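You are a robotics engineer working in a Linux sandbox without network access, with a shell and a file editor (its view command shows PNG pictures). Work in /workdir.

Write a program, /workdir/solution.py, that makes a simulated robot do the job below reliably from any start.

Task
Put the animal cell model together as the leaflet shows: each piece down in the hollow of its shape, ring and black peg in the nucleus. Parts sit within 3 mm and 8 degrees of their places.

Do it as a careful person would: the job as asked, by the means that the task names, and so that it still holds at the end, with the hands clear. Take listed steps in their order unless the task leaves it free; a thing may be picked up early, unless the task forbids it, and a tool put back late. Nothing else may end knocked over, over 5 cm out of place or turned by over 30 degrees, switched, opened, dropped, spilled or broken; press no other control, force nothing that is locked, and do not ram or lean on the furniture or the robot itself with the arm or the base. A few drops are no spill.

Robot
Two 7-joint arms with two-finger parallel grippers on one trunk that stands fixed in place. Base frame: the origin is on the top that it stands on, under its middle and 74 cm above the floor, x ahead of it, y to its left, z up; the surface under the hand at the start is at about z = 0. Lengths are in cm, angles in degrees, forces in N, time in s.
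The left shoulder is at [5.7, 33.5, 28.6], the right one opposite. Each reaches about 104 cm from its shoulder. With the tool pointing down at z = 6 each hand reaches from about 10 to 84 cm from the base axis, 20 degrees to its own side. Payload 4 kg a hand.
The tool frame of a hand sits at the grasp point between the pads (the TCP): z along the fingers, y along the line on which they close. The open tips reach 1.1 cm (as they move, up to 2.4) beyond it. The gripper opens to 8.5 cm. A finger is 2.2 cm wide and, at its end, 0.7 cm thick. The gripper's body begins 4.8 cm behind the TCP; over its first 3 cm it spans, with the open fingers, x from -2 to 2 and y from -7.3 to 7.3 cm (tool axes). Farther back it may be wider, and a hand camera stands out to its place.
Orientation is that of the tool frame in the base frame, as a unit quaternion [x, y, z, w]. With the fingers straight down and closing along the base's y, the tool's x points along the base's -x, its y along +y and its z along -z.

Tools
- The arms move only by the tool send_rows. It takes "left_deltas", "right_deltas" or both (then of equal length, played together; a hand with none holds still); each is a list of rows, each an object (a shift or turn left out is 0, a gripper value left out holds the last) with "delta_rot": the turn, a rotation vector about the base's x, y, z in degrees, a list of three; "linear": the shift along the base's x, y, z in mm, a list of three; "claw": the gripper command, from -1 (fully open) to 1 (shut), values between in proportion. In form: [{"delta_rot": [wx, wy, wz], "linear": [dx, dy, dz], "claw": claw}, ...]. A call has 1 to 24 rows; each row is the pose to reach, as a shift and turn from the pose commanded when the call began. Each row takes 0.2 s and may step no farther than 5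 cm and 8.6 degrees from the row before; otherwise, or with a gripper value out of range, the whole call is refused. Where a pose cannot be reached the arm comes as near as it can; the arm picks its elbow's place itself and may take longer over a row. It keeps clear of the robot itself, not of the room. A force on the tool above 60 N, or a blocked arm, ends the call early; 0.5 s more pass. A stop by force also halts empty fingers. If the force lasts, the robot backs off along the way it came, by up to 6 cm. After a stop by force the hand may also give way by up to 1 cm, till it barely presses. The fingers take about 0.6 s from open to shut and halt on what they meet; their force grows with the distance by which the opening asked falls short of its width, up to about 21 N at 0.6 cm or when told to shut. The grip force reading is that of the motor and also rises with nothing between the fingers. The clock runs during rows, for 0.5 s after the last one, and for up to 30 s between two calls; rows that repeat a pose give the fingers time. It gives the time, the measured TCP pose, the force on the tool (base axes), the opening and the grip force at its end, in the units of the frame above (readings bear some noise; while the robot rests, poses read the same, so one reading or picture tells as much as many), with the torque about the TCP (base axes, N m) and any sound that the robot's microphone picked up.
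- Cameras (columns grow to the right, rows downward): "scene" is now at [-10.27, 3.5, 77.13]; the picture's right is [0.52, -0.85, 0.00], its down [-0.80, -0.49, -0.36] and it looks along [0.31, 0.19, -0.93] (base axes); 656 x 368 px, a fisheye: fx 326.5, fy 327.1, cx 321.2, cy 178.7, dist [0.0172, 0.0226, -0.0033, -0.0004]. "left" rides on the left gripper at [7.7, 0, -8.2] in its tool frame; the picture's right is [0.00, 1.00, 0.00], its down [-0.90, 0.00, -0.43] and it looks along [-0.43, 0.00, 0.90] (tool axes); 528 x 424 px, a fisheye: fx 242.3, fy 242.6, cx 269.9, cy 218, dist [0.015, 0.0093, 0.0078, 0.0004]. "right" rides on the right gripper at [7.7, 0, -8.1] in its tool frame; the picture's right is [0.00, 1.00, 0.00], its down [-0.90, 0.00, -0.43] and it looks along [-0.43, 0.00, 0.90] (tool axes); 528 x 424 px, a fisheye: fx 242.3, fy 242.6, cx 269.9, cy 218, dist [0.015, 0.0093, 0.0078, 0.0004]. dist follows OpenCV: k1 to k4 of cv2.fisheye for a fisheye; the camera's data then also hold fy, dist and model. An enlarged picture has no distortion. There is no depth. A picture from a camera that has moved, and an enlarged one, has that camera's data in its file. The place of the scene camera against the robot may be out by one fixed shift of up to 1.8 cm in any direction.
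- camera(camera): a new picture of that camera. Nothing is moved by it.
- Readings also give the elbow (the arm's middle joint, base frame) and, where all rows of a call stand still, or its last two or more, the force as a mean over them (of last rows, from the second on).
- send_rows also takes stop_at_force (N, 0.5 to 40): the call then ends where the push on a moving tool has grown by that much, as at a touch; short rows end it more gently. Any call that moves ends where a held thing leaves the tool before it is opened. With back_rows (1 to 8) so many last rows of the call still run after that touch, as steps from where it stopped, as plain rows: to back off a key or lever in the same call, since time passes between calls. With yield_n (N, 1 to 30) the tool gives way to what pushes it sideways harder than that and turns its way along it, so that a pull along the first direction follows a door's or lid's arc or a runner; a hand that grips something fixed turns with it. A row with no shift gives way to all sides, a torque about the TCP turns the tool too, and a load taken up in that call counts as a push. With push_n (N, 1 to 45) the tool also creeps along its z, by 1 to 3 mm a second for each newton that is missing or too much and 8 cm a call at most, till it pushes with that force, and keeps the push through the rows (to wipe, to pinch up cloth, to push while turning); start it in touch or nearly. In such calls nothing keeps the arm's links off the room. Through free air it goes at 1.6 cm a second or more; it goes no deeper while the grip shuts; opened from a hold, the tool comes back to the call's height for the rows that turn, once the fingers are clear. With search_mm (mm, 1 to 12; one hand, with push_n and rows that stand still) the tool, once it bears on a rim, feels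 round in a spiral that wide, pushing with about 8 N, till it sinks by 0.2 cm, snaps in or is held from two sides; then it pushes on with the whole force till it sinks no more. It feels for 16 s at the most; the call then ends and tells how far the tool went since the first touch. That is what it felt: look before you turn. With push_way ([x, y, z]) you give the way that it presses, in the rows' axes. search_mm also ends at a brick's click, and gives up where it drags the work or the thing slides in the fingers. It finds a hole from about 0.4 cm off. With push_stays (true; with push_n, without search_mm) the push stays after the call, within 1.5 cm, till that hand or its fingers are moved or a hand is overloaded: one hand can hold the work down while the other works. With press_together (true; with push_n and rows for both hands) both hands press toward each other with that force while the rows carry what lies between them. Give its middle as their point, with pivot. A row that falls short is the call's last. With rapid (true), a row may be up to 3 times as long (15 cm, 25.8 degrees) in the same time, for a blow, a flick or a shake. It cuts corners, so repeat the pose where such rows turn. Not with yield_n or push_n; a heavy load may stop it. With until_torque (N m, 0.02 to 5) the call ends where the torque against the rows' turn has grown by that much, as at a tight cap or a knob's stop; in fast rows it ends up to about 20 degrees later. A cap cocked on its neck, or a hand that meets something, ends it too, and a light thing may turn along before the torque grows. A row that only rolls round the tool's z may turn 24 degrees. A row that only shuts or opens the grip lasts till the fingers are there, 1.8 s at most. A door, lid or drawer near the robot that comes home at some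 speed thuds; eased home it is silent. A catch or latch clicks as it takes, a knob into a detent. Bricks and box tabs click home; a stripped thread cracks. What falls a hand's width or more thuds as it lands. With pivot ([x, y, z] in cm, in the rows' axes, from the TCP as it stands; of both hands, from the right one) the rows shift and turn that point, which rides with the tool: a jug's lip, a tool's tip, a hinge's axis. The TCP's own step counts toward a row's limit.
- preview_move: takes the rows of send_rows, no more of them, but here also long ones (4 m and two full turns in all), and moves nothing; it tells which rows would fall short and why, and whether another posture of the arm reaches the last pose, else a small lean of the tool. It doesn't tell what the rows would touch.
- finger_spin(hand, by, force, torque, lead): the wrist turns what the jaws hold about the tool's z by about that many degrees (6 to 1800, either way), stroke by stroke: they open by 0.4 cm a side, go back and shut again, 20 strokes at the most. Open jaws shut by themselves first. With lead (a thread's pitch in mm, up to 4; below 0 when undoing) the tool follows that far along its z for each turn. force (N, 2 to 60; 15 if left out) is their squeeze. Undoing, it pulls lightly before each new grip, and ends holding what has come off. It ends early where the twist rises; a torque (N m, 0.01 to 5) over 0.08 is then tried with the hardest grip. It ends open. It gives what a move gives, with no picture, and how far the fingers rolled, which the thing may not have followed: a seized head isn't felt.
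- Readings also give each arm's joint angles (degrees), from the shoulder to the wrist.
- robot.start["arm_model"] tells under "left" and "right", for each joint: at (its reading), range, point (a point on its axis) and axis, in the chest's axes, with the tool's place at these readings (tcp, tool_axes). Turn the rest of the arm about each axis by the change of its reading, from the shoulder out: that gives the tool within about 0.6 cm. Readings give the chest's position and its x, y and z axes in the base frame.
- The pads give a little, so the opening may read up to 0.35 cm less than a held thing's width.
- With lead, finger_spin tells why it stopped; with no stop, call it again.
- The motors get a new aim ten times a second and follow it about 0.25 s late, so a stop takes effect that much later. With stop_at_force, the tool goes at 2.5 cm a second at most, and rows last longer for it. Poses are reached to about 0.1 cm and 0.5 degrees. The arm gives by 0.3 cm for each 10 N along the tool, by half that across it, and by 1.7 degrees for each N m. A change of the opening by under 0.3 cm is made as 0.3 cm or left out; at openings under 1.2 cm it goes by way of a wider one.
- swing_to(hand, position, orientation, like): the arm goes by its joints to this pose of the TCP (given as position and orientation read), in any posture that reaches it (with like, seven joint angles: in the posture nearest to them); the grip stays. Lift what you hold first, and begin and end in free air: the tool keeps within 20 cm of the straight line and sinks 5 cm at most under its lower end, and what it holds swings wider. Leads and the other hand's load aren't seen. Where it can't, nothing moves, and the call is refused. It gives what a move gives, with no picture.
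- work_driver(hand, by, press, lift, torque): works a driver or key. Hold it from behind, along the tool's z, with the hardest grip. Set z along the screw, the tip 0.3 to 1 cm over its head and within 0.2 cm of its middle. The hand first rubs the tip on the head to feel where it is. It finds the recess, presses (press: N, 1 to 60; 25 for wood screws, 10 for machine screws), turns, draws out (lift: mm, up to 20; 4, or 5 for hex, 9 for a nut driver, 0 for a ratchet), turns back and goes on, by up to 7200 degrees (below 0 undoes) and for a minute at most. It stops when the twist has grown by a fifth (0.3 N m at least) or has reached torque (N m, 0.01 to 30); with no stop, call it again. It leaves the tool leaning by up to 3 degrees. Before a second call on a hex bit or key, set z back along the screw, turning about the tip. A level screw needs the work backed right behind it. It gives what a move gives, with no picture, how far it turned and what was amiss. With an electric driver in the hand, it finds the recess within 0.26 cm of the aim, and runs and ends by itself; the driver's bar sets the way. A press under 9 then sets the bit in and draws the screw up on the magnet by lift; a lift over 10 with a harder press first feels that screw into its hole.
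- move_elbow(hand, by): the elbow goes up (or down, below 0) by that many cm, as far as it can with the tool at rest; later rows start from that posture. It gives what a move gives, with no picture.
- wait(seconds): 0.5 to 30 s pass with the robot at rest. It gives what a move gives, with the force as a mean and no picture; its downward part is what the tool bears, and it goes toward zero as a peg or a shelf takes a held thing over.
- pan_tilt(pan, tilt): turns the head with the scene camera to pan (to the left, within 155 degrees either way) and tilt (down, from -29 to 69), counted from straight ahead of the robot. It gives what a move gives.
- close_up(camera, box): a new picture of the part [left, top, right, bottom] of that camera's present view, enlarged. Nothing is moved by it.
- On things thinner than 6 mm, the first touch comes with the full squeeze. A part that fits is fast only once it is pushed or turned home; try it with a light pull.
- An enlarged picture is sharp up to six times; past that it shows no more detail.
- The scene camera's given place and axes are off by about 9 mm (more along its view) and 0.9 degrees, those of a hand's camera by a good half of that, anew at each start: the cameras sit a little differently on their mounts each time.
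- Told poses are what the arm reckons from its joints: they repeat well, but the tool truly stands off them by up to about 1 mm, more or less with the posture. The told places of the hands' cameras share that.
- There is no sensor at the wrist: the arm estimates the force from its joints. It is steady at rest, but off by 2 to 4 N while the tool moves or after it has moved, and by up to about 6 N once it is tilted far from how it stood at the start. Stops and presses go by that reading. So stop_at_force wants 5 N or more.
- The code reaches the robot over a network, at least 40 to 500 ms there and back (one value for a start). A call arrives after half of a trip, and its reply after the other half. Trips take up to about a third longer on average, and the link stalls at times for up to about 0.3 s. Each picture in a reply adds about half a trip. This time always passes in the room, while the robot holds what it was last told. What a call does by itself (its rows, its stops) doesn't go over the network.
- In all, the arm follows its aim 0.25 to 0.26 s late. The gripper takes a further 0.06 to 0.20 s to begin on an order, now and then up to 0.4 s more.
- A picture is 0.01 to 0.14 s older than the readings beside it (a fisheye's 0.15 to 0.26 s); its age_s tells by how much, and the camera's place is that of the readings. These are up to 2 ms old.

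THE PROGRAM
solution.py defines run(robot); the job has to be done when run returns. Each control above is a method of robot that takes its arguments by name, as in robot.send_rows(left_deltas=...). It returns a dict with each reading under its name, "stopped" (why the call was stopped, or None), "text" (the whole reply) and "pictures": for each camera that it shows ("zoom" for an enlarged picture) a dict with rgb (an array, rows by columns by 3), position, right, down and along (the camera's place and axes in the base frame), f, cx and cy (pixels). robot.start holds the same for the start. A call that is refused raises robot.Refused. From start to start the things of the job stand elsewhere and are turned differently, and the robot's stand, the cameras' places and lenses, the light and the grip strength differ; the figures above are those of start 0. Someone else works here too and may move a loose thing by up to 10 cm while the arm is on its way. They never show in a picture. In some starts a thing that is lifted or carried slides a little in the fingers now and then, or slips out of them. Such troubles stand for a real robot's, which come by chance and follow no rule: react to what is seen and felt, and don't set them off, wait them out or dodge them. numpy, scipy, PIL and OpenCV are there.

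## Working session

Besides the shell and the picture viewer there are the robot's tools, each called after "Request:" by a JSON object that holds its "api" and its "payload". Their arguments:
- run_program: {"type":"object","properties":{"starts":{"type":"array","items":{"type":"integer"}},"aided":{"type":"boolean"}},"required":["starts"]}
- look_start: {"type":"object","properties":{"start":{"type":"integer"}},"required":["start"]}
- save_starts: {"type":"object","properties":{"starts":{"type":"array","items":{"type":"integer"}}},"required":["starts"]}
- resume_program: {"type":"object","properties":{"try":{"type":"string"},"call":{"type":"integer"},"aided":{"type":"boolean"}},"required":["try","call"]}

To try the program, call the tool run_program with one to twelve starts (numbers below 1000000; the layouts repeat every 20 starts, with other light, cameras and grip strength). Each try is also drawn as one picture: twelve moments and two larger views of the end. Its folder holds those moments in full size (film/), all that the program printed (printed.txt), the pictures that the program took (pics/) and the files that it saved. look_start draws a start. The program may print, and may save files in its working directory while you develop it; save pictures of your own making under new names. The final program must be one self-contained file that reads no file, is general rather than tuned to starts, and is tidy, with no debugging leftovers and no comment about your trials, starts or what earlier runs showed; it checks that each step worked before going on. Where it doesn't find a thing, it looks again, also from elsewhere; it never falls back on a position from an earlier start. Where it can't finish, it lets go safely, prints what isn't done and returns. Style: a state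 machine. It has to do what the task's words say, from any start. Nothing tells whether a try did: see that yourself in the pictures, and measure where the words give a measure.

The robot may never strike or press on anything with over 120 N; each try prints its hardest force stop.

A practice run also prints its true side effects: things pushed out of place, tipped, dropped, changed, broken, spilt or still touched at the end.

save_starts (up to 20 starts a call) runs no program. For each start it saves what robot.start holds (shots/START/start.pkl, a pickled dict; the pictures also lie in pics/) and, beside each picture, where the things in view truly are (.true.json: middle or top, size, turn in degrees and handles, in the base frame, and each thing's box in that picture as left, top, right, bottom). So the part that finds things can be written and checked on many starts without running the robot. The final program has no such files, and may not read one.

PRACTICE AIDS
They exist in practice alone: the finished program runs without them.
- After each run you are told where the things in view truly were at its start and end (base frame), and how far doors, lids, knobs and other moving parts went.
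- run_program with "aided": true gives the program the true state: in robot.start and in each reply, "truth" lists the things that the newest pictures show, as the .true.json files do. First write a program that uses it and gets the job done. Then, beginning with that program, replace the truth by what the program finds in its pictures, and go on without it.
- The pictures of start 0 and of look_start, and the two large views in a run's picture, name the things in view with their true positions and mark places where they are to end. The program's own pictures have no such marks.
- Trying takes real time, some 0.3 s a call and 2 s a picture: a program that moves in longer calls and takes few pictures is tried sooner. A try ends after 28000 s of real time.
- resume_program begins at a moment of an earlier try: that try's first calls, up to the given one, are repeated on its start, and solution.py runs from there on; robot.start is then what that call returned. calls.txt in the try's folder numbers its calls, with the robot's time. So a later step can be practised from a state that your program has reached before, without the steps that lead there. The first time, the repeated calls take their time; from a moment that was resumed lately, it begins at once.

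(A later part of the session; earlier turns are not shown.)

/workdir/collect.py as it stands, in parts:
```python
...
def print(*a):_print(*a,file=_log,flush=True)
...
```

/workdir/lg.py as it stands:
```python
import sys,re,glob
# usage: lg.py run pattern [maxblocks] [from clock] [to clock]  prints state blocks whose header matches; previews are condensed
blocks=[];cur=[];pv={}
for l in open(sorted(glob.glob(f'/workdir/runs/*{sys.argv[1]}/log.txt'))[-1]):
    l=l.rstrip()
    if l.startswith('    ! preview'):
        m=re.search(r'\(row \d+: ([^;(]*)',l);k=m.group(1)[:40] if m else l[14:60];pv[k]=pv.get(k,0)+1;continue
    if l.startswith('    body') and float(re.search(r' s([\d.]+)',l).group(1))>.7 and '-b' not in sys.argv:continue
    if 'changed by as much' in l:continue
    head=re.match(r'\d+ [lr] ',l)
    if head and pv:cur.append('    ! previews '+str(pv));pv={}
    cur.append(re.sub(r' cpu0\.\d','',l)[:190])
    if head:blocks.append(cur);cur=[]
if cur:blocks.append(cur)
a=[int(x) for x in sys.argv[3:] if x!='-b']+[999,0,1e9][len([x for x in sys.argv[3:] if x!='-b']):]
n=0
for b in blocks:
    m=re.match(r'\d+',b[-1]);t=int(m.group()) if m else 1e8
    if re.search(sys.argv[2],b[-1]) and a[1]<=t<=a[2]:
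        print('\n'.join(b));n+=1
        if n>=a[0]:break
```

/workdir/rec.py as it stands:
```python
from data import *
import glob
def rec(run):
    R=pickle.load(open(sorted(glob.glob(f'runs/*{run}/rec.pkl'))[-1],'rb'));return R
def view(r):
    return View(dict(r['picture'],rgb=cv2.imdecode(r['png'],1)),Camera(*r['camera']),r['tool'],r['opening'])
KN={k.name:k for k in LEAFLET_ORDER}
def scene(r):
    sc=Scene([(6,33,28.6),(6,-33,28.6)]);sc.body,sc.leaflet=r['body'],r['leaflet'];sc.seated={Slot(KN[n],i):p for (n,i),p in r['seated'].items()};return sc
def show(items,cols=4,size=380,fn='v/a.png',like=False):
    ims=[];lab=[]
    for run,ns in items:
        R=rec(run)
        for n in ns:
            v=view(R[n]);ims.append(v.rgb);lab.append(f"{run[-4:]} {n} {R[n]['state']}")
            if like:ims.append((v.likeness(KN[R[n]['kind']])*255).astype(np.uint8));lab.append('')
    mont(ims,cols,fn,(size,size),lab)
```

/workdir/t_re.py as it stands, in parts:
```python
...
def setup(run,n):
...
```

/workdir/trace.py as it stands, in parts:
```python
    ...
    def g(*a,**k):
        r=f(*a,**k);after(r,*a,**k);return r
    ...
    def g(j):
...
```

Request:
{"api": "run_program", "payload": {"starts": [200,201,205,206,208,211,213,216,217,209,218,203], "aided": true}}

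```text
start 200: the program ran to its end; ended at 721 s after 489 calls; force stops 0; side effects: none; picture: runs/013_start200/film.png
truly, at the start (base frame, cm): model nucleus middle [29.7, 44.6, 1.8], turned 115.0 degrees; rough reticulum middle [41.4, 46.4, 1.9], turned -28.0 degrees; smooth reticulum middle [35.2, -27.6, 1.9], turned 87.0 degrees; golgi body middle [43.9, -29.5, 1.9], turned -120.0 degrees; model mitochondrion middle [26.1, 31.3, 1.9], turned -89.0 degrees; model mitochondrion middle [46.2, -15.6, 1.9], turned -78.0 degrees; model mitochondrion middle [22.2, -21.4, 1.9], turned -16.0 degrees; model lysosome middle [41.6, 38.6, 1.9], turned 100.0 degrees; model lysosome middle [30.5, -23.5, 1.9], turned -90.0 degrees; model peroxisome middle [50.8, -30.5, 1.3], turned 9.0 degrees; model vacuole middle [20.2, 49.7, 1.6], turned 118.0 degrees; model centrosome middle [41.7, -38.5, 1.3], turned 41.0 degrees; chromatin ring middle [19.7, 27.1, 1.4], turned 145.0 degrees; model nucleolus middle [48.3, 31.9, 2.2], turned 0.0 degrees; cell model body middle [25.6, 6.4, 1.7], turned -168.0 degrees; parts board middle [35.0, -23.5, 0.3], turned -90.0 degrees
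truly, at the end (base frame, cm): model nucleus middle [27.4, 6.2, 3.6], turned -25.0 degrees; rough reticulum middle [30.4, 2.9, 3.7], turned -138.0 degrees; smooth reticulum middle [21.3, -0.4, 3.7], turned 172.0 degrees; golgi body middle [20.0, 6.1, 3.7], turned 91.0 degrees; model mitochondrion middle [36.7, 10.2, 3.7], turned -68.0 degrees; model mitochondrion middle [22.6, 13.5, 3.7], turned 17.0 degrees; model mitochondrion middle [15.5, 2.7, 3.7], turned 127.0 degrees; model lysosome middle [14.4, 7.6, 3.7], turned -51.0 degrees; model lysosome middle [36.3, 3.4, 3.7], turned -109.0 degrees; model peroxisome middle [17.6, 11.1, 3.7], turned 142.0 degrees; model vacuole middle [33.0, 13.7, 3.7], turned -23.0 degrees; model centrosome middle [28.2, 12.8, 3.7], turned -153.0 degrees; chromatin ring middle [27.4, 6.1, 5.0], turned 160.0 degrees; model nucleolus middle [27.4, 6.2, 5.6], turned -109.0 degrees; cell model body middle [25.6, 6.4, 1.7], turned -168.0 degrees; parts board middle [35.2, 36.9, 0.3], turned -93.0 degrees
14 seated; clock 721 real 766 cent:carry>SET_D cent:set_d>INSPE

start 201: the program ran to its end; ended at 900 s after 559 calls; force stops 0; side effects: none; picture: runs/013_start201/film.png
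truly, at the start (base frame, cm): model nucleus middle [36.0, 45.9, 1.8], turned 4.0 degrees; rough reticulum middle [47.8, 49.2, 1.9], turned -33.0 degrees; smooth reticulum middle [33.9, -25.7, 1.9], turned 132.0 degrees; golgi body middle [43.4, -33.4, 1.9], turned -123.0 degrees; model mitochondrion middle [43.2, 38.6, 1.9], turned 155.0 degrees; model mitochondrion middle [45.2, -23.5, 1.9], turned -33.0 degrees; model mitochondrion middle [18.2, -13.8, 1.1], turned -71.0 degrees; model lysosome middle [23.0, 43.8, 1.9], turned 123.0 degrees; model lysosome middle [50.7, -33.5, 1.3], turned -44.0 degrees; model peroxisome middle [31.0, -33.1, 1.9], turned -178.0 degrees; model vacuole middle [21.8, 49.4, 1.9], turned 154.0 degrees; model centrosome middle [22.1, -31.0, 1.9], turned -114.0 degrees; chromatin ring middle [23.0, 32.7, 1.6], turned 46.0 degrees; model nucleolus middle [29.8, 33.3, 2.2], turned -71.0 degrees; cell model body middle [28.7, 7.5, 1.7], turned 27.0 degrees; leaflet middle [62.5, 7.0, 13.3], turned -90.0 degrees
truly, at the end (base frame, cm): model nucleus middle [26.8, 7.3, 3.6], turned -134.0 degrees; rough reticulum middle [23.2, 9.7, 3.7], turned 58.0 degrees; smooth reticulum middle [31.1, 15.3, 3.7], turned 7.0 degrees; golgi body middle [34.1, 9.3, 3.7], turned -73.0 degrees; model mitochondrion middle [18.9, 1.0, 3.7], turned 128.0 degrees; model mitochondrion middle [33.4, 1.5, 3.7], turned -148.0 degrees; model mitochondrion middle [37.4, 13.9, 3.7], turned -38.0 degrees; model lysosome middle [17.6, 7.8, 3.7], turned 90.0 degrees; model lysosome middle [39.8, 9.3, 3.7], turned -17.0 degrees; model peroxisome middle [37.7, 5.1, 3.7], turned -143.0 degrees; model vacuole middle [23.5, -1.5, 3.7], turned -3.0 degrees; model centrosome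 middle [27.8, 0.7, 3.7], turned 42.0 degrees; chromatin ring middle [26.8, 7.3, 5.0], turned 42.0 degrees; model nucleolus middle [26.8, 7.3, 5.6], turned -77.0 degrees; cell model body middle [28.7, 7.5, 1.7], turned 27.0 degrees; parts board middle [35.2, 38.1, 0.3], turned -91.0 degrees
14 seated; clock 900 real 899 chro:grasp>DROPP chro:dropp>CHOOS chro:grasp>INSPE chro:inspe>CHOOS chro:grasp>DROPP chro:dropp>CHOOS smoo:grasp>DROPP smoo:dropp>CHOOS mito:carry>SET_D mito:set_d>INSPE

start 205: the program ran to its end; ended at 1201 s after 741 calls; force stops 0; side effects: none; picture: runs/013_start205/film.png
truly, at the start (base frame, cm): model nucleus middle [32.2, 30.4, 1.8], turned -90.0 degrees; rough reticulum middle [48.7, 33.8, 1.9], turned 72.0 degrees; smooth reticulum middle [48.1, -22.9, 1.9], turned 58.0 degrees; golgi body middle [46.2, -35.2, 1.9], turned -124.0 degrees; model mitochondrion middle [22.2, 35.2, 1.9], turned -94.0 degrees; model mitochondrion middle [39.1, -27.3, 1.9], turned -33.0 degrees; model mitochondrion middle [28.6, -38.2, 1.9], turned -145.0 degrees; model lysosome middle [38.2, 44.1, 1.9], turned -55.0 degrees; model lysosome middle [30.5, -28.5, 1.9], turned -89.0 degrees; model peroxisome middle [39.2, -38.9, 1.9], turned 37.0 degrees; model vacuole middle [44.0, 24.1, 1.9], turned 133.0 degrees; model centrosome middle [18.5, -30.9, 0.8], turned 99.0 degrees; chromatin ring middle [23.3, 27.0, 1.6], turned 123.0 degrees; model nucleolus middle [37.1, 20.0, 0.8], turned 179.0 degrees; cell model body middle [34.1, 0.9, 1.7], turned 92.0 degrees; leaflet middle [62.5, 3.5, 13.3], turned -90.0 degrees
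truly, at the end (base frame, cm): model nucleus middle [33.4, -0.9, 3.6], turned -179.0 degrees; rough reticulum middle [29.7, -3.2, 3.7], turned 122.0 degrees; smooth reticulum middle [28.1, 6.2, 3.7], turned 72.0 degrees; golgi body middle [34.8, 6.5, 3.7], turned -9.0 degrees; model mitochondrion middle [35.8, -10.7, 3.7], turned -168.0 degrees; model mitochondrion middle [41.5, 2.6, 3.7], turned -83.0 degrees; model mitochondrion middle [32.1, 11.4, 3.7], turned 27.0 degrees; model lysosome middle [37.3, 11.6, 3.7], turned -162.0 degrees; model lysosome middle [29.2, -9.1, 3.7], turned -103.0 degrees; model peroxisome middle [40.1, 7.9, 3.7], turned 41.0 degrees; model vacuole middle [40.0, -7.6, 3.7], turned 57.0 degrees; model centrosome middle [39.9, -2.9, 3.7], turned 107.0 degrees; chromatin ring middle [33.4, -0.9, 5.0], turned 49.0 degrees; model nucleolus middle [33.4, -0.9, 5.6], turned -119.0 degrees; cell model body middle [34.1, 0.9, 1.7], turned 92.0 degrees; parts board middle [35.3, 34.5, 0.3], turned -90.0 degrees
14 seated; clock 1201 real 1158 blac:carry>SET_D blac:set_d>INSPE roug:carry>DROPP roug:dropp>CHOOS roug:grasp>INSPE roug:carry>SET_D roug:set_d>INSPE roug:carry>DROPP roug:dropp>CHOOS roug:carry>SET_D roug:set_d>INSPE roug:carry>SET_D roug:set_d>INSPE cent:grasp>INSPE cent:grasp>INSPE cent:grasp>INSPE cent:carry>SET_D cent:set_d>INSPE cent:carry>SET_D cent:set_d>INSPE

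start 206: the program ran to its end; ended at 1753 s after 1125 calls; force stops 0; side effects: cell nucleus on the floor; picture: runs/013_start206/film.png
truly, at the start (base frame, cm): model nucleus middle [38.1, 27.2, 1.8], turned 100.0 degrees; rough reticulum middle [45.6, 43.3, 1.9], turned -109.0 degrees; smooth reticulum middle [31.6, -23.4, 1.9], turned 156.0 degrees; golgi body middle [51.6, -30.7, 1.6], turned -1.0 degrees; model mitochondrion middle [50.4, 32.4, 1.9], turned -48.0 degrees; model mitochondrion middle [50.9, -24.9, 1.6], turned 150.0 degrees; model mitochondrion middle [34.4, -36.5, 1.7], turned -71.0 degrees; model lysosome middle [37.8, 38.4, 1.9], turned -123.0 degrees; model lysosome middle [43.2, -32.6, 1.9], turned -46.0 degrees; model peroxisome middle [38.4, -28.6, 1.9], turned -28.0 degrees; model vacuole middle [25.9, 35.5, 1.9], turned -101.0 degrees; model centrosome middle [22.9, -29.7, 1.9], turned 55.0 degrees; chromatin ring middle [21.0, 44.3, 1.4], turned -118.0 degrees; model nucleolus middle [51.7, 23.4, 0.8], turned -168.0 degrees; cell model body middle [33.7, 6.2, 1.7], turned -89.0 degrees; leaflet middle [62.5, 7.0, 13.3], turned -90.0 degrees
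truly, at the end (base frame, cm): model nucleus middle [56.1, 71.4, -72.8], turned -161.0 degrees; rough reticulum middle [38.1, 10.2, 3.7], turned -59.0 degrees; smooth reticulum middle [39.7, 0.8, 3.7], turned -108.0 degrees; golgi body middle [32.9, 0.7, 3.7], turned 171.0 degrees; model mitochondrion middle [35.5, -4.4, 3.7], turned -154.0 degrees; model mitochondrion middle [26.2, 4.5, 3.7], turned 95.0 degrees; model mitochondrion middle [32.2, 17.9, 3.7], turned 12.0 degrees; model lysosome middle [38.8, 16.2, 3.7], turned 164.0 degrees; model lysosome middle [30.4, -4.6, 3.7], turned -45.0 degrees; model peroxisome middle [27.6, -0.7, 3.7], turned 41.0 degrees; model vacuole middle [27.9, 14.8, 3.7], turned -123.0 degrees; model centrosome middle [27.9, 10.0, 3.7], turned -74.0 degrees; chromatin ring middle [21.0, 44.3, 1.4], turned -118.0 degrees; model nucleolus middle [51.7, 23.4, 0.8], turned -168.0 degrees; cell model body middle [33.7, 6.2, 1.7], turned -89.0 degrees; parts board middle [36.1, 37.4, 0.3], turned -91.0 degrees
11 seated; clock 1753 real 1602 nucl:carry>DROPP nucl:dropp>CHOOS nucl:carry>SET_D nucl:set_d>DROPP nucl:dropp>CHOOS nucl:carry>SET_D nucl:set_d>INSPE nucl:carry>DROPP nucl:dropp>CHOOS nucl:carry>SET_D nucl:set_d>INSPE nucl:carry>DROPP nucl:dropp>CHOOS nucl:choos>SEEK nucl:seek>CHOOS nucl:choos>SEEK nucl:seek>CHOOS nucl:choos>SEEK nucl:seek>CHOOS nucl:choos>SEEK nucl:seek>CHOOS nucl:choos>SEEK nucl:seek>CHOOS pero:revie>CHOOS nucl:choos>SEEK nucl:seek>CHOOS nucl:choos>SEEK nucl:seek>CHOOS nucl:choos>SEEK nucl:seek>CHOOS nucl:c

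start 208: the program ran to its end; ended at 669 s after 491 calls; force stops 0; side effects: none; picture: runs/013_start208/film.png
truly, at the start (base frame, cm): model nucleus middle [23.1, 39.1, 1.8], turned 164.0 degrees; rough reticulum middle [44.1, 53.8, 1.8], turned 168.0 degrees; smooth reticulum middle [26.0, -5.1, 1.9], turned 49.0 degrees; golgi body middle [47.0, -17.4, 1.3], turned -107.0 degrees; model mitochondrion middle [39.5, 40.7, 1.9], turned 35.0 degrees; model mitochondrion middle [40.3, -17.9, 1.9], turned -124.0 degrees; model mitochondrion middle [17.6, -22.0, 1.9], turned 177.0 degrees; model lysosome middle [23.6, 53.7, 1.9], turned -120.0 degrees; model lysosome middle [25.5, -13.5, 1.9], turned -90.0 degrees; model peroxisome middle [34.3, -22.1, 1.9], turned -174.0 degrees; model vacuole middle [15.7, 61.1, 1.6], turned 18.0 degrees; model centrosome middle [19.8, -15.0, 1.9], turned 165.0 degrees; chromatin ring middle [30.3, 52.6, 1.6], turned 73.0 degrees; model nucleolus middle [17.2, 50.1, 2.2], turned -59.0 degrees; cell model body middle [26.1, 17.2, 1.7], turned -86.0 degrees; parts board middle [30.0, -13.5, 0.3], turned -90.0 degrees
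truly, at the end (base frame, cm): model nucleus middle [26.6, 19.0, 3.6], turned 152.0 degrees; rough reticulum middle [30.3, 21.5, 3.7], turned -57.0 degrees; smooth reticulum middle [32.2, 12.1, 3.7], turned -106.0 degrees; golgi body middle [25.5, 11.7, 3.7], turned 174.0 degrees; model mitochondrion middle [28.5, 6.7, 3.7], turned -152.0 degrees; model mitochondrion middle [24.0, 28.8, 3.7], turned 13.0 degrees; model mitochondrion middle [18.7, 15.3, 3.7], turned 99.0 degrees; model lysosome middle [30.8, 27.4, 3.7], turned -178.0 degrees; model lysosome middle [23.3, 6.3, 3.7], turned -101.0 degrees; model peroxisome middle [20.4, 10.0, 3.7], turned -137.0 degrees; model vacuole middle [20.0, 25.6, 3.7], turned -121.0 degrees; model centrosome middle [20.1, 20.8, 3.7], turned -71.0 degrees; chromatin ring middle [26.7, 19.0, 5.0], turned -60.0 degrees; model nucleolus middle [26.7, 19.1, 5.6], turned -100.0 degrees; cell model body middle [26.1, 17.2, 1.7], turned -86.0 degrees; parts board middle [29.3, 48.0, 0.3], turned -90.0 degrees
14 seated; clock 669 real 725 vacu:carry>SET_D vacu:set_d>INSPE

start 211: the program ran to its end; ended at 2008 s after 1254 calls; force stops 0; side effects: none; picture: runs/013_start211/film.png
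truly, at the start (base frame, cm): model nucleus middle [30.7, 46.8, 1.8], turned 81.0 degrees; rough reticulum middle [15.4, 52.3, 1.8], turned 168.0 degrees; smooth reticulum middle [42.1, -16.9, 1.9], turned -167.0 degrees; golgi body middle [37.9, -25.3, 1.9], turned -122.0 degrees; model mitochondrion middle [31.4, 55.6, 1.3], turned -135.0 degrees; model mitochondrion middle [32.2, -14.7, 1.9], turned 117.0 degrees; model mitochondrion middle [22.9, -28.7, 1.9], turned 77.0 degrees; model lysosome middle [44.8, 29.6, 1.9], turned -134.0 degrees; model lysosome middle [45.5, -27.9, 1.3], turned 97.0 degrees; model peroxisome middle [29.5, -28.9, 1.9], turned 44.0 degrees; model vacuole middle [20.8, 41.6, 1.9], turned -5.0 degrees; model centrosome middle [14.3, -9.8, 1.7], turned 135.0 degrees; chromatin ring middle [39.0, 32.7, 1.6], turned 2.0 degrees; model nucleolus middle [23.0, 33.7, 2.2], turned 113.0 degrees; cell model body middle [26.9, 11.4, 1.7], turned 165.0 degrees; leaflet middle [57.5, 12.0, 13.3], turned -90.0 degrees
truly, at the end (base frame, cm): model nucleus middle [48.4, 55.6, 2.8], turned 87.0 degrees; rough reticulum middle [29.5, 6.0, 3.7], turned -165.0 degrees; smooth reticulum middle [20.0, 7.2, 3.7], turned 145.0 degrees; golgi body middle [21.8, 13.7, 3.7], turned 66.0 degrees; model mitochondrion middle [16.2, 12.5, 3.7], turned 100.0 degrees; model mitochondrion middle [38.5, 9.6, 3.7], turned -94.0 degrees; model mitochondrion middle [27.3, 19.0, 3.7], turned -10.0 degrees; model lysosome middle [35.1, 3.8, 3.7], turned 165.0 degrees; model lysosome middle [17.4, 17.5, 3.7], turned 95.0 degrees; model peroxisome middle [21.8, 19.1, 3.7], turned 115.0 degrees; model vacuole middle [36.7, 14.6, 3.7], turned -50.0 degrees; model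 centrosome middle [32.1, 15.9, 3.7], turned 180.0 degrees; chromatin ring middle [39.0, 32.7, 1.6], turned 2.0 degrees; model nucleolus middle [23.0, 33.7, 2.2], turned 113.0 degrees; cell model body middle [26.9, 11.4, 1.7], turned 165.0 degrees; parts board middle [31.0, 41.2, 0.3], turned -90.0 degrees
Traceback (most recent call last):
  File "solution.py", line 2551, in run
    try:j.run()
        ~~~~~^^
  File "solution.py", line 1998, in run
    state = getattr(self, state.name.lower())()
  File "solution.py", line 2543, in g
    if j.arm.link.readings['clock']>LIMIT:raise KeyboardInterrupt
                                          ^^^^^^^^^^^^^^^^^^^^^^^
KeyboardInterrupt

11 seated; clock 2008 real 1962 nucl:carry>SET_D nucl:set_d>INSPE nucl:carry>SET_D nucl:set_d>INSPE nucl:carry>SET_D nucl:set_d>INSPE nucl:carry>SET_D nucl:set_d>INSPE nucl:carry>SET_D nucl:set_d>INSPE nucl:carry>PUT_B nucl:put_b>SET_D nucl:set_d>INSPE nucl:carry>SET_D nucl:set_d>INSPE nucl:carry>SET_D nucl:set_d>INSPE nucl:carry>SET_D nucl:set_d>INSPE nucl:carry>SET_D nucl:set_d>INSPE nucl:inspe>INSPE nucl:inspe>CHOOS nucl:carry>SET_D nucl:set_d>INSPE nucl:carry>SET_D nucl:set_d>INSPE nucl:inspe>CHOOS golg:grasp>INSPE cent:pl

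start 213: the program ran to its end; ended at 657 s after 479 calls; force stops 0; side effects: none; picture: runs/013_start213/film.png
truly, at the start (base frame, cm): model nucleus middle [29.4, 17.8, 1.8], turned -163.0 degrees; rough reticulum middle [43.5, 30.5, 1.9], turned -34.0 degrees; smooth reticulum middle [41.6, -31.9, 1.9], turned -109.0 degrees; golgi body middle [44.6, -40.4, 1.8], turned 151.0 degrees; model mitochondrion middle [14.5, 39.3, 1.7], turned -50.0 degrees; model mitochondrion middle [41.7, -22.6, 1.7], turned 150.0 degrees; model mitochondrion middle [23.8, -42.5, 1.9], turned 170.0 degrees; model lysosome middle [28.4, 27.4, 1.9], turned -4.0 degrees; model lysosome middle [25.6, -34.5, 1.9], turned -93.0 degrees; model peroxisome middle [34.5, -43.5, 1.9], turned -5.0 degrees; model vacuole middle [20.1, 23.5, 1.9], turned 126.0 degrees; model centrosome middle [17.3, -43.1, 1.9], turned -96.0 degrees; chromatin ring middle [27.4, 33.7, 1.6], turned 80.0 degrees; model nucleolus middle [20.8, 16.0, 2.2], turned -122.0 degrees; cell model body middle [30.6, -2.6, 1.7], turned -92.0 degrees; leaflet middle [57.5, -3.0, 13.3], turned -90.0 degrees
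truly, at the end (base frame, cm): model nucleus middle [31.2, -0.9, 3.6], turned 149.0 degrees; rough reticulum middle [35.2, 1.2, 3.7], turned -63.0 degrees; smooth reticulum middle [36.2, -8.3, 3.7], turned -112.0 degrees; golgi body middle [29.5, -8.0, 3.7], turned 168.0 degrees; model mitochondrion middle [23.0, -3.7, 3.7], turned 93.0 degrees; model mitochondrion middle [31.9, -13.2, 3.7], turned -157.0 degrees; model mitochondrion middle [29.7, 9.1, 3.7], turned 8.0 degrees; model lysosome middle [36.2, 7.0, 3.7], turned -82.0 degrees; model lysosome middle [26.7, -13.1, 3.7], turned -66.0 degrees; model peroxisome middle [24.2, -9.3, 3.7], turned 97.0 degrees; model vacuole middle [25.2, 6.3, 3.7], turned 53.0 degrees; model centrosome middle [25.0, 1.5, 3.7], turned -77.0 degrees; chromatin ring middle [31.3, -1.0, 5.0], turned 92.0 degrees; model nucleolus middle [31.3, -1.0, 5.6], turned -169.0 degrees; cell model body middle [30.6, -2.6, 1.7], turned -92.0 degrees; parts board middle [30.1, -34.7, 0.3], turned -93.0 degrees
14 seated; clock 656 real 703 mito:plan>INSPE mito:carry>SET_D mito:set_d>INSPE

start 216: the program ran to its end; ended at 804 s after 567 calls; force stops 0; side effects: none; picture: runs/013_start216/film.png
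truly, at the start (base frame, cm): model nucleus middle [38.7, 31.9, 1.8], turned 97.0 degrees; rough reticulum middle [50.4, 40.0, 1.8], turned 107.0 degrees; smooth reticulum middle [40.3, -24.2, 1.9], turned 64.0 degrees; golgi body middle [50.0, -34.4, 1.8], turned -5.0 degrees; model mitochondrion middle [40.4, 39.6, 1.9], turned 107.0 degrees; model mitochondrion middle [33.3, -10.2, 1.1], turned -180.0 degrees; model mitochondrion middle [28.9, -29.5, 1.9], turned -104.0 degrees; model lysosome middle [40.4, 48.7, 1.9], turned -63.0 degrees; model lysosome middle [30.9, -21.0, 1.9], turned 77.0 degrees; model peroxisome middle [51.0, -28.6, 1.3], turned 12.0 degrees; model vacuole middle [34.6, 38.7, 1.9], turned 14.0 degrees; model centrosome middle [24.3, -37.3, 1.3], turned 32.0 degrees; chromatin ring middle [29.8, 28.3, 1.6], turned 104.0 degrees; model nucleolus middle [21.3, 45.8, 2.2], turned 82.0 degrees; cell model body middle [34.9, 7.0, 1.7], turned -90.0 degrees; leaflet middle [61.9, 6.4, 13.3], turned -88.0 degrees
truly, at the end (base frame, cm): model nucleus middle [35.6, 8.6, 3.6], turned 21.0 degrees; rough reticulum middle [39.4, 11.0, 3.7], turned -60.0 degrees; smooth reticulum middle [40.8, 1.4, 3.7], turned -109.0 degrees; golgi body middle [34.0, 1.4, 3.7], turned 170.0 degrees; model mitochondrion middle [27.4, 5.5, 3.7], turned 95.0 degrees; model mitochondrion middle [36.5, -3.6, 3.7], turned -155.0 degrees; model mitochondrion middle [33.5, 18.6, 3.7], turned 11.0 degrees; model lysosome middle [40.2, 16.8, 3.7], turned -123.0 degrees; model lysosome middle [31.4, -3.7, 3.7], turned 60.0 degrees; model peroxisome middle [28.8, 0.1, 3.7], turned 100.0 degrees; model vacuole middle [29.3, 15.6, 3.7], turned 56.0 degrees; model centrosome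 middle [29.3, 10.9, 3.7], turned -75.0 degrees; chromatin ring middle [35.6, 8.6, 5.0], turned 103.0 degrees; model nucleolus middle [35.6, 8.6, 5.6], turned 83.0 degrees; cell model body middle [34.9, 7.0, 1.7], turned -90.0 degrees; parts board middle [35.0, 37.5, 0.3], turned -90.0 degrees
14 seated; clock 804 real 836 cent:carry>SET_D cent:set_d>INSPE mito:carry>SET_D mito:set_d>INSPE mito:carry>SET_D mito:set_d>INSPE mito:grasp>INSPE mito:inspe>CHOOS vacu:inspe>CHOOS

start 217: the program ran to its end; ended at 594 s after 476 calls; force stops 0; side effects: none; picture: runs/013_start217/film.png
truly, at the start (base frame, cm): model nucleus middle [41.8, 35.1, 1.8], turned 87.0 degrees; rough reticulum middle [20.8, 34.5, 1.7], turned 103.0 degrees; smooth reticulum middle [47.8, -10.8, 1.9], turned 77.0 degrees; golgi body middle [49.7, -27.0, 1.9], turned -123.0 degrees; model mitochondrion middle [46.6, 44.5, 1.9], turned 43.0 degrees; model mitochondrion middle [35.3, -16.6, 1.9], turned -13.0 degrees; model mitochondrion middle [29.2, -10.0, 1.9], turned -64.0 degrees; model lysosome middle [27.8, 48.3, 1.9], turned -1.0 degrees; model lysosome middle [30.5, -18.5, 1.9], turned -90.0 degrees; model peroxisome middle [36.8, -26.4, 1.9], turned 80.0 degrees; model vacuole middle [21.6, 44.6, 1.9], turned -44.0 degrees; model centrosome middle [23.6, -12.7, 1.9], turned -75.0 degrees; chromatin ring middle [21.8, 53.4, 1.5], turned 77.0 degrees; model nucleolus middle [46.3, 50.6, 2.2], turned 146.0 degrees; cell model body middle [33.8, 11.2, 1.7], turned -89.0 degrees; leaflet middle [62.5, 12.0, 13.3], turned -90.0 degrees
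truly, at the end (base frame, cm): model nucleus middle [34.4, 12.9, 3.6], turned 13.0 degrees; rough reticulum middle [38.1, 15.3, 3.7], turned -59.0 degrees; smooth reticulum middle [39.7, 5.8, 3.7], turned -108.0 degrees; golgi body middle [32.9, 5.7, 3.7], turned 171.0 degrees; model mitochondrion middle [35.7, 0.6, 3.7], turned -154.0 degrees; model mitochondrion middle [26.3, 9.7, 3.7], turned 96.0 degrees; model mitochondrion middle [32.1, 22.9, 3.7], turned 11.0 degrees; model lysosome middle [38.9, 21.2, 3.7], turned -61.0 degrees; model lysosome middle [30.4, 0.4, 3.7], turned -104.0 degrees; model peroxisome middle [27.7, 4.3, 3.7], turned 41.0 degrees; model vacuole middle [27.9, 19.8, 3.7], turned -123.0 degrees; model centrosome middle [27.9, 15.0, 3.7], turned -74.0 degrees; chromatin ring middle [34.3, 13.0, 5.0], turned -102.0 degrees; model nucleolus middle [34.4, 13.0, 5.6], turned 56.0 degrees; cell model body middle [33.8, 11.2, 1.7], turned -89.0 degrees; parts board middle [35.6, 42.0, 0.3], turned -87.0 degrees
14 seated; clock 594 real 661 roug:carry>SET_D roug:set_d>INSPE

start 209: the program ran to its end; ended at 904 s after 734 calls; force stops 0; side effects: none; picture: runs/013_start209/film.png
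truly, at the start (base frame, cm): model nucleus middle [33.9, 19.3, 1.8], turned 82.0 degrees; rough reticulum middle [38.5, 37.3, 1.9], turned 101.0 degrees; smooth reticulum middle [43.3, -30.7, 1.9], turned -9.0 degrees; golgi body middle [43.0, -41.2, 1.9], turned -70.0 degrees; model mitochondrion middle [30.9, 31.2, 1.9], turned 36.0 degrees; model mitochondrion middle [29.7, -23.7, 1.9], turned -60.0 degrees; model mitochondrion middle [25.6, -47.4, 1.1], turned -159.0 degrees; model lysosome middle [43.2, 23.4, 1.9], turned -68.0 degrees; model lysosome middle [25.5, -33.5, 1.9], turned -90.0 degrees; model peroxisome middle [30.6, -41.3, 1.9], turned 123.0 degrees; model vacuole middle [18.2, 30.7, 1.9], turned -99.0 degrees; model centrosome middle [22.3, -21.6, 1.9], turned -39.0 degrees; chromatin ring middle [22.0, 16.8, 1.6], turned 33.0 degrees; model nucleolus middle [23.0, 25.3, 2.2], turned -42.0 degrees; cell model body middle [25.9, -1.9, 1.7], turned -168.0 degrees; leaflet middle [57.5, -3.0, 13.3], turned -90.0 degrees
truly, at the end (base frame, cm): model nucleus middle [27.7, -2.2, 3.6], turned 8.0 degrees; rough reticulum middle [30.6, -5.4, 3.7], turned -138.0 degrees; smooth reticulum middle [21.7, -8.7, 3.7], turned 171.0 degrees; golgi body middle [20.4, -2.1, 3.7], turned 92.0 degrees; model mitochondrion middle [23.0, 5.1, 3.7], turned 18.0 degrees; model mitochondrion middle [37.1, 1.8, 3.7], turned -68.0 degrees; model mitochondrion middle [15.8, -5.7, 3.7], turned 128.0 degrees; model lysosome middle [14.7, -0.6, 3.7], turned -177.0 degrees; model lysosome middle [36.6, -4.9, 3.7], turned -93.0 degrees; model peroxisome middle [17.8, 2.9, 3.7], turned -158.0 degrees; model vacuole middle [33.2, 5.5, 3.7], turned -23.0 degrees; model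 centrosome middle [28.6, 4.5, 3.7], turned -152.0 degrees; chromatin ring middle [27.7, -2.2, 5.0], turned 42.0 degrees; model nucleolus middle [27.6, -2.1, 5.6], turned -109.0 degrees; cell model body middle [25.9, -1.9, 1.7], turned -168.0 degrees; parts board middle [30.0, -33.5, 0.3], turned -90.0 degrees
14 seated; clock 904 real 981 mito:carry>SET_D mito:set_d>INSPE vacu:carry>SET_D vacu:set_d>INSPE pero:revie>CHOOS blac:inspe>CHOOS blac:revie>CHOOS chro:inspe>CHOOS mito:align>PUT_B mito:put_b>SET_D mito:set_d>INSPE mito:carry>SET_D mito:set_d>INSPE

start 218: the program ran to its end; ended at 771 s after 521 calls; force stops 0; side effects: none; picture: runs/013_start218/film.png
truly, at the start (base frame, cm): model nucleus middle [33.4, 31.5, 1.8], turned 43.0 degrees; rough reticulum middle [41.0, 51.0, 1.9], turned -83.0 degrees; smooth reticulum middle [27.6, -11.0, 1.9], turned 162.0 degrees; golgi body middle [32.1, -25.6, 1.9], turned 0.0 degrees; model mitochondrion middle [30.5, 52.0, 1.9], turned -13.0 degrees; model mitochondrion middle [43.9, -1.8, 1.3], turned -88.0 degrees; model mitochondrion middle [19.5, -22.4, 1.9], turned -166.0 degrees; model lysosome middle [20.7, 40.3, 1.9], turned 54.0 degrees; model lysosome middle [25.5, -18.5, 1.9], turned -90.0 degrees; model peroxisome middle [46.4, -28.3, 1.3], turned 15.0 degrees; model vacuole middle [18.2, 51.7, 1.9], turned -106.0 degrees; model centrosome middle [16.7, -11.7, 1.9], turned -157.0 degrees; chromatin ring middle [24.2, 32.4, 1.6], turned 103.0 degrees; model nucleolus middle [46.5, 38.0, 0.8], turned -95.0 degrees; cell model body middle [22.4, 12.9, 1.7], turned 4.0 degrees; leaflet middle [56.8, 8.2, 13.3], turned -89.0 degrees
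truly, at the end (base frame, cm): model nucleus middle [20.6, 13.5, 3.6], turned -44.0 degrees; rough reticulum middle [18.2, 17.1, 3.7], turned 34.0 degrees; smooth reticulum middle [27.5, 19.1, 3.7], turned -15.0 degrees; golgi body middle [27.9, 12.4, 3.7], turned -97.0 degrees; model mitochondrion middle [10.8, 10.8, 3.7], turned 104.0 degrees; model mitochondrion middle [24.4, 5.5, 3.7], turned -171.0 degrees; model mitochondrion middle [32.9, 15.3, 3.7], turned -61.0 degrees; model lysosome middle [33.2, 10.2, 3.7], turned 57.0 degrees; model lysosome middle [12.2, 17.4, 3.7], turned 3.0 degrees; model peroxisome middle [29.6, 7.1, 3.7], turned 14.0 degrees; model vacuole middle [14.0, 6.7, 3.7], turned 149.0 degrees; model centrosome middle [18.8, 7.0, 3.7], turned 18.0 degrees; chromatin ring middle [20.6, 13.4, 5.0], turned 63.0 degrees; model nucleolus middle [20.6, 13.3, 5.6], turned 92.0 degrees; cell model body middle [22.4, 12.9, 1.7], turned 4.0 degrees; parts board middle [30.1, 41.5, 0.3], turned -92.0 degrees
14 seated; clock 771 real 813 blac:grasp>INSPE blac:inspe>CHOOS blac:carry>SET_D blac:set_d>INSPE roug:carry>SET_D roug:set_d>INSPE

start 203: the program ran to its end; ended at 717 s after 446 calls; force stops 0; side effects: none; picture: runs/013_start203/film.png
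truly, at the start (base frame, cm): model nucleus middle [31.0, 30.0, 1.8], turned -104.0 degrees; rough reticulum middle [46.0, 34.1, 1.9], turned -156.0 degrees; smooth reticulum middle [51.4, -21.5, 1.5], turned -156.0 degrees; golgi body middle [44.7, -34.3, 1.9], turned 58.0 degrees; model mitochondrion middle [29.1, 50.6, 1.7], turned 98.0 degrees; model mitochondrion middle [42.3, -27.1, 1.9], turned 55.0 degrees; model mitochondrion middle [23.1, -26.9, 1.9], turned -151.0 degrees; model lysosome middle [22.2, 31.5, 1.9], turned -113.0 degrees; model lysosome middle [30.6, -20.6, 1.9], turned -96.0 degrees; model peroxisome middle [36.9, -33.5, 1.9], turned -100.0 degrees; model vacuole middle [26.2, 42.2, 1.9], turned -85.0 degrees; model centrosome middle [28.5, -13.1, 1.9], turned -150.0 degrees; chromatin ring middle [35.8, 43.0, 1.6], turned -106.0 degrees; model nucleolus middle [37.0, 50.8, 1.6], turned 2.0 degrees; cell model body middle [29.0, 8.4, 1.7], turned 21.0 degrees; leaflet middle [62.0, 4.9, 13.3], turned -91.0 degrees
truly, at the end (base frame, cm): model nucleus middle [27.1, 8.4, 3.6], turned -174.0 degrees; rough reticulum middle [23.9, 11.2, 3.7], turned 50.0 degrees; smooth reticulum middle [32.3, 15.8, 3.7], turned 0.0 degrees; golgi body middle [34.4, 9.4, 3.7], turned -80.0 degrees; model mitochondrion middle [38.5, 13.6, 3.7], turned -45.0 degrees; model mitochondrion middle [18.6, 3.1, 3.7], turned 120.0 degrees; model mitochondrion middle [33.1, 1.9, 3.7], turned -154.0 degrees; model lysosome middle [18.0, 10.0, 3.7], turned -78.0 degrees; model lysosome middle [40.3, 8.9, 3.7], turned -74.0 degrees; model peroxisome middle [37.7, 5.0, 3.7], turned -29.0 degrees; model vacuole middle [22.9, 0.1, 3.7], turned 165.0 degrees; model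 centrosome middle [27.4, 1.7, 3.7], turned 35.0 degrees; chromatin ring middle [27.1, 8.5, 5.0], turned 124.0 degrees; model nucleolus middle [27.1, 8.5, 5.6], turned -144.0 degrees; cell model body middle [29.0, 8.4, 1.7], turned 21.0 degrees; parts board middle [35.0, 37.5, 0.3], turned -90.0 degrees
14 seated; clock 716 real 742
```

```bash
cd /workdir && python3 lg.py 013_start211 'nucleu' 42 0 500 | cut -c1-150 | grep -v "inspect->PLAN\|choose->"
```

```text
    fit [21, 22] q0.88 [30.73, 46.69, 1.94] lean 180
    fit [21, 22, 23, 24] q0.80 [30.74, 46.7, 1.92] lean 180
86 l nucleu plan->GRASP SPOT [41.0, 58.0] tilt -35/55 w5.60 +1.7/1.2 c21.2
    refit [25] nucleu q0.92 n144 [-0.05, 0.07, 0.0] [-0.0, -0.0, -0.0]
    feel True [0.01, 0.03, 0.05] F [-0.2, 0.2, 0.1] w 7.33
    grip 0 -> 5.58 38.7
101 l nucleu grasp->CARRY
106 l nucleu carry->SET_DOWN
    held 26 nucleu q0.76 n121 [-0.01, -0.09, -0.01] [-0.3, 0.1, 0.4]
    feel True [0.0, 0.03, -0.15] F [1.7, 0.3, 1.4] w 5.58
    feel False [0.05, -0.0, 0.28] F [1.0, 0.2, 3.7] w 5.58
    grip 6.8 -> 6.86 0.0
115 l nucleu set_down->INSPECT
    fit [27, 28] q0.88 [41.04, 57.26, 2.8] lean 90
    fit [27, 28, 29, 30] q0.71 [41.05, 57.28, 2.89] lean 90
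138 l nucleu plan->GRASP SPOT [42.0, 58.0] tilt -35/55 w5.60 +1.7/1.2 c16.5
    refit [31] nucleu q0.88 n144 [-0.06, 0.01, 0.0] [0.0, 0.0, 0.0]
    feel True [0.03, 0.01, -0.03] F [-0.6, 0.6, -0.6] w 7.33
    grip 0 -> 5.62 38.3
151 l nucleu grasp->CARRY
155 l nucleu carry->SET_DOWN
    held 32 nucleu q0.74 n70 [-0.01, -0.06, 0.24] [0.1, -3.1, 0.2]
    feel True [0.01, -0.0, -0.04] F [0.3, 0.9, 1.0] w 5.62
    feel False [-0.02, 0.01, 0.24] F [0.3, 0.7, 2.9] w 5.62
    grip 6.8 -> 6.79 0.1
165 l nucleu set_down->INSPECT
    fit [33, 34] q0.71 [42.62, 57.43, 1.33] lean 177
    fit [33, 34, 35, 36] q0.69 [42.62, 57.44, 1.29] lean 180
189 l nucleu plan->GRASP SPOT [48.0, 62.0] tilt 65/-25 w5.60 +1.7/1.2 c18.6
    refit [37] nucleu q0.86 n55 [0.09, -0.13, -0.0] [0.0, 0.0, 0.0]
    feel True [0.04, 0.01, -0.05] F [1.6, 0.9, 3.5] w 7.33
    grip 0 -> 5.62 38.6
209 l nucleu grasp->CARRY
215 l nucleu carry->SET_DOWN
    held 38 nucleu q0.78 n69 [-0.04, -0.08, 0.04] [-0.0, -1.6, -0.2]
    feel True [0.01, 0.07, -0.0] F [0.8, 1.3, -0.4] w 5.62
    feel False [0.0, -0.01, 0.43] F [0.9, 1.9, 0.7] w 5.62
    grip 6.8 -> 6.79 0.0
225 l nucleu set_down->INSPECT
    fit [39, 40] q0.76 [49.16, 61.64, 2.9] lean 90
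    fit [39, 40, 41, 42] q0.75 [49.19, 61.63, 2.89] lean 90
243 l nucleu plan->GRASP SPOT [48.0, 62.0] tilt -30/60 w5.60 +1.7/1.2 c18.1
    refit [43] nucleu q0.88 n144 [-0.02, -0.01, -0.0] [0.0, -0.0, 0.0]
    feel True [-0.14, -0.04, 0.01] F [0.7, 1.6, 0.3] w 7.29
    grip 0 -> 5.62 38.6
260 l nucleu grasp->CARRY
264 l nucleu carry->SET_DOWN
    held 44 nucleu q0.70 n72 [-0.06, -0.09, 0.07] [0.0, -1.5, 0.0]
    feel True [0.01, -0.03, -0.09] F [-1.0, 0.7, -1.5] w 5.62
    feel False [0.02, -0.0, 0.37] F [-1.3, 1.3, -1.2] w 5.62
    grip 6.8 -> 6.79 0.0
275 l nucleu set_down->INSPECT
    fit [45, 46] q0.83 [48.67, 61.93, 1.27] lean 179
    fit [45, 46, 47, 48] q0.84 [48.67, 61.93, 1.27] lean 179
293 l nucleu plan->GRASP SPOT [41.0, 50.0] tilt -24/65 w5.60 +1.7/1.2 c23.5
    refit [49] nucleu q0.90 n144 [-0.01, -0.02, -0.0] [-0.0, -0.0, -0.0]
    feel True [0.01, 0.01, -0.01] F [1.2, 0.8, 1.9] w 7.29
    grip 0 -> 5.62 38.5
309 l nucleu grasp->CARRY
315 l nucleu carry->SET_DOWN
    held 50 nucleu q0.90 n83 [-0.03, -0.1, -0.02] [0.1, 0.0, -0.0]
    feel True [-0.05, -0.07, -0.08] F [2.3, 2.1, 0.5] w 5.62
    feel True [0.04, 0.0, 0.27] F [0.9, 2.6, 4.4] w 5.62
    grip 6.8 -> 6.79 0.1
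325 l nucleu set_down->INSPECT
    fit [51, 52] q0.83 [40.99, 49.99, 3.43] lean 90
    fit [51, 52, 53, 54] q0.83 [40.99, 49.99, 3.45] lean 90
338 l nucleu plan->GRASP SPOT [41.0, 48.0] tilt 65/-25 w5.60 +1.7/1.2 c15.7
    refit [55] nucleu q0.88 n82 [0.09, 0.02, -0.0] [0.0, -0.0, -0.0]
    feel True [0.01, 0.01, -0.01] F [1.3, 2.1, 0.6] w 7.29
    grip 0 -> 5.62 39.1
352 l nucleu grasp->CARRY
    ! go failed left [41.3, 51.3, 9.8] [41.3, 48.3, 10.3] [-46.3, 67.9, 3.0, 65.6, 150.6, -107.5, -19.9]
352 l nucleu carry->PUT_BACK
354 l nucleu put_back->SET_DOWN
    held 56 nucleu q0.88 n88 [-0.07, -0.08, 0.03] [-0.0, 0.2, 0.0]
    feel True [-0.02, 0.04, -0.04] F [1.3, 2.2, -0.4] w 5.62
    feel False [-0.03, -0.04, 0.19] F [1.4, 1.8, 1.3] w 5.62
    grip 7.3 -> 7.33 0.0
364 l nucleu set_down->INSPECT
    fit [57, 58] q0.86 [41.02, 49.94, 3.52] lean 90
    fit [57, 58, 59, 60] q0.75 [41.0, 49.96, 3.43] lean 90
376 l nucleu plan->GRASP SPOT [41.0, 48.0] tilt -24/65 w5.60 +1.7/1.2 c21.6
    refit [61] nucleu q0.76 n144 [-0.03, 0.04, 0.0] [-0.0, 0.0, -0.0]
    feel True [-0.07, 0.04, -0.04] F [0.5, 0.3, 0.4] w 7.33
    grip 0 -> 5.58 38.9
390 l nucleu grasp->CARRY
394 l nucleu carry->SET_DOWN
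    held 62 nucleu q0.83 n70 [0.09, -0.07, 0.01] [0.1, 0.8, 0.4]
    feel True [0.0, -0.05, -0.05] F [0.0, 2.6, -0.5] w 5.58
    feel True [0.04, -0.03, 0.3] F [0.1, 0.9, 3.5] w 5.58
    grip 6.8 -> 6.86 0.1
404 l nucleu set_down->INSPECT
    fit [63, 64] q0.82 [41.04, 48.48, 1.92] lean 179
    fit [63, 64, 65, 66] q0.73 [41.03, 48.47, 1.88] lean 180
418 l nucleu plan->GRASP cpu1.1 SPOT [41.0, 48.0] tilt -25/65 w5.60 +1.7/1.2 c20.6
    refit [67] nucleu q0.93 n144 [-0.02, -0.0, 0.0] [0.0, 0.0, -0.0]
    feel True [-0.03, 0.03, -0.01] F [1.7, 0.0, 1.6] w 7.33
    grip 0 -> 5.62 38.1
435 l nucleu grasp->CARRY
440 l nucleu carry->SET_DOWN
    held 68 nucleu q0.93 n86 [-0.02, -0.11, -0.0] [0.2, 0.2, -0.2]
    feel True [0.01, 0.07, 0.02] F [0.7, 2.3, -0.4] w 5.62
    feel False [-0.01, 0.0, 0.25] F [0.8, 1.4, 0.4] w 5.62
    grip 6.8 -> 6.79 0.1
449 l nucleu set_down->INSPECT
```

```bash
cd /workdir && python3 lg.py 013_start206 'nucleu' 40 0 450 | cut -c1-150 | grep -v "inspect->PLAN\|choose->"
```

```text
    fit [21, 22] q0.82 [38.17, 27.13, 1.85] lean 0
97 l nucleu plan->GRASP slot [34.0, 8.0] tilt 0/0 w5.60 +1.7/1.2 c0.4
    refit [23] nucleu q0.87 n144 [0.03, -0.01, 0.0] [-0.0, -0.0, -0.0]
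    feel True [-0.1, -0.0, -0.0] F [-0.6, 0.7, 1.6] w 7.33
    grip 0 -> 5.56 33.9
112 l nucleu grasp->CARRY
    ! send_rows stopped in row 5 (left hand): the held thing left the tool; the commanded pose is now the measured one
    ! go failed left [37.1, 22.3, 10.8] [34.3, 7.9, 10.9] [29.6, 21.4, 13.9, 124.8, -8.9, 34.8, -99.5]
114 l nucleu carry->DROPPED
The nucleus slipped from the fingers.
    grip 6.16 -> 6.16 0.0
120 l nucleu dropped->CHOOSE
    fit [25, 26] q0.84 [38.49, 29.12, 1.86] lean 179
    fit [25, 26, 27, 28] q0.78 [38.49, 29.12, 1.83] lean 180
140 l nucleu plan->GRASP SPOT [44.0, 58.0] tilt -30/59 w5.60 +1.7/1.2 c24.1
    refit [29] nucleu q0.94 n144 [-0.04, -0.04, 0.0] [0.0, 0.0, -0.0]
    feel True [0.01, -0.0, -0.01] F [-0.7, 0.7, 1.7] w 7.33
    grip 0 -> 5.56 33.6
158 l nucleu grasp->CARRY
165 l nucleu carry->SET_DOWN
    held 30 nucleu q0.98 n110 [-0.05, 0.01, -0.01] [-0.2, -0.4, 0.2]
    ! send_rows stopped in row 8 (left hand): the held thing left the tool; the commanded pose is now the measured one
    feel False [-0.06, 0.03, 3.12] F [-2.0, -0.6, 1.8] w 0.0
170 l nucleu set_down->DROPPED
The nucleus slipped from the fingers.
    grip 6.16 -> 6.24 0.0
177 l nucleu dropped->CHOOSE
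    fit [32, 33] q0.93 [40.8, 58.85, 1.28] lean 180
    fit [32, 33, 34, 35] q0.85 [40.8, 58.84, 1.24] lean 180
198 l nucleu plan->GRASP SPOT [41.0, 59.0] tilt 60/-30 w5.60 +1.7/1.2 c15.8
    refit [36] nucleu q0.87 n95 [-0.0, 0.02, -0.0] [-0.0, 0.0, -0.0]
    feel True [0.03, 0.03, -0.01] F [-1.9, 2.0, 1.1] w 7.33
    grip 0 -> 5.56 33.7
215 l nucleu grasp->CARRY
220 l nucleu carry->SET_DOWN
    held 37 nucleu q0.78 n71 [-0.06, 0.02, 0.1] [0.0, -0.2, 0.1]
    feel True [0.03, -0.02, 0.05] F [-2.4, 1.8, 1.5] w 5.56
    feel False [0.06, 0.01, 0.34] F [-3.1, 1.3, 2.8] w 5.56
    grip 6.8 -> 6.81 0.0
231 l nucleu set_down->INSPECT
    fit [38, 39] q0.79 [40.78, 59.06, 2.87] lean 90
    fit [38, 39, 40, 41] q0.78 [40.78, 59.06, 2.86] lean 90
255 l nucleu plan->GRASP SPOT [41.0, 58.0] tilt 65/-25 w5.60 +1.7/1.2 c9.6
    refit [42] nucleu q0.83 n93 [-0.06, -0.05, -0.0] [0.0, -0.0, 0.0]
    feel True [0.06, 0.06, -0.04] F [-1.8, 1.4, 4.1] w 7.28
    grip 0 -> 5.56 33.6
270 l nucleu grasp->CARRY
    ! send_rows stopped in row 20 (left hand): the held thing left the tool; the commanded pose is now the measured one
    ! go failed left [40.9, 57.7, 10.1] [40.8, 57.7, 10.2] [-56.3, 34.5, -4.6, 108.8, -32.2, 45.1, -58.3]
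275 l nucleu carry->DROPPED
The nucleus slipped from the fingers.
    grip 6.16 -> 6.24 0.0
283 l nucleu dropped->CHOOSE
    fit [44, 45] q0.88 [38.19, 61.74, 1.29] lean 180
    fit [44, 45, 46, 47] q0.81 [38.18, 61.73, 1.25] lean 180
303 l nucleu plan->GRASP SPOT [46.0, 59.0] tilt 60/-30 w5.60 +1.7/1.2 c13.0
    refit [48] nucleu q0.87 n94 [-0.01, 0.0, -0.0] [0.0, 0.0, 0.0]
    feel True [-0.05, -0.05, -0.01] F [-0.8, 3.1, 0.8] w 7.33
    grip 0 -> 5.56 34.0
320 l nucleu grasp->CARRY
325 l nucleu carry->SET_DOWN
    held 49 nucleu q0.84 n72 [0.02, 0.04, 0.09] [-0.0, -0.3, -0.0]
    feel True [-0.03, -0.01, -0.08] F [-2.0, 1.0, 1.2] w 5.56
    feel False [-0.01, 0.09, 0.32] F [-1.7, -1.2, 3.7] w 5.56
    grip 6.8 -> 6.76 0.0
336 l nucleu set_down->INSPECT
    fit [50, 51] q0.86 [45.19, 59.01, 2.86] lean 90
    fit [50, 51, 52, 53] q0.79 [45.2, 59.02, 2.86] lean 90
357 l nucleu plan->GRASP SPOT [50.0, 58.0] tilt -30/60 w5.60 +1.7/1.2 c17.9
    refit [54] nucleu q0.86 n144 [0.02, -0.03, 0.0] [0.0, -0.0, 0.0]
    feel True [0.05, 0.01, -0.06] F [-1.2, 1.2, 1.9] w 7.33
    grip 0 -> 5.59 33.7
376 l nucleu grasp->CARRY
    ! send_rows stopped in row 1 (left hand): the held thing left the tool; the commanded pose is now the measured one
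    ! go failed left [45.6, 59.9, 10.3] [49.3, 57.5, 10.0] [-49.9, 54.6, -13.6, 67.6, -4.9, 84.1, -31.5]
377 l nucleu carry->DROPPED
The nucleus slipped from the fingers.
    grip 6.19 -> 6.19 0.0
384 l nucleu dropped->CHOOSE
395 l nucleu seek->CHOOSE
```

```bash
cd /workdir && cat > t16.py <<'EOF'
from t_re import *
ims=[]
for run in('013_start206','013_start211','013_start213'):
    R,r,l,arms,sc=setup(run,21);g=sc.ground
    im=np.array([[0,0,0],[40,120,60],[150,150,150]],np.uint8)[g.surface];im[g.tops>0]=(255,0,0)
    ys,xs=np.nonzero(g.surface==1);print(run,sc.leaflet[:2,3],g.places[ys,xs].min(0),g.places[ys,xs].max(0))
    ims.append(np.ascontiguousarray(im.transpose(1,0,2)[::-1,::-1]))
cv2.imwrite('v/a.png',np.vstack(ims)[...,::-1])
R=rec('013_start206')
for n in(21,25,32,38,44,50):print(n,[(t['centre'],t.get('tilt')) for t in R[n]['truth'] if 'nucleus' in t['name']])
R=rec('013_start211')
for n in(21,33,45,63):print(n,[(t['centre'],t.get('tilt')) for t in R[n]['truth'] if 'nucleus' in t['name']])
show([('013_start206',(21,25,32,44)),('013_start211',(21,22,33,45))],4,300,'v/b.png')
EOF
python3 t16.py
```

```text
013_start206 [52.6  6.8] [ -4.   -52.75] [71.  66.5]
013_start211 [47.8 12. ] [ -4. -48.] [68.75 71.75]
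013_start213 [47.8 -3. ] [ -4.  -62.5] [64.75 56.75]
21 [([38.1, 27.2, 1.8], 0)]
25 [([38.4, 29.2, 1.8], 0)]
32 [([40.7, 58.9, 1.2], 0)]
38 [([40.7, 59.2, 2.8], 90)]
44 []
50 [([45.1, 59.1, 2.8], 90)]
21 [([30.7, 46.8, 1.8], 0)]
33 [([42.6, 57.4, 1.2], 180)]
45 []
63 [([40.9, 48.5, 1.8], 0)]
```

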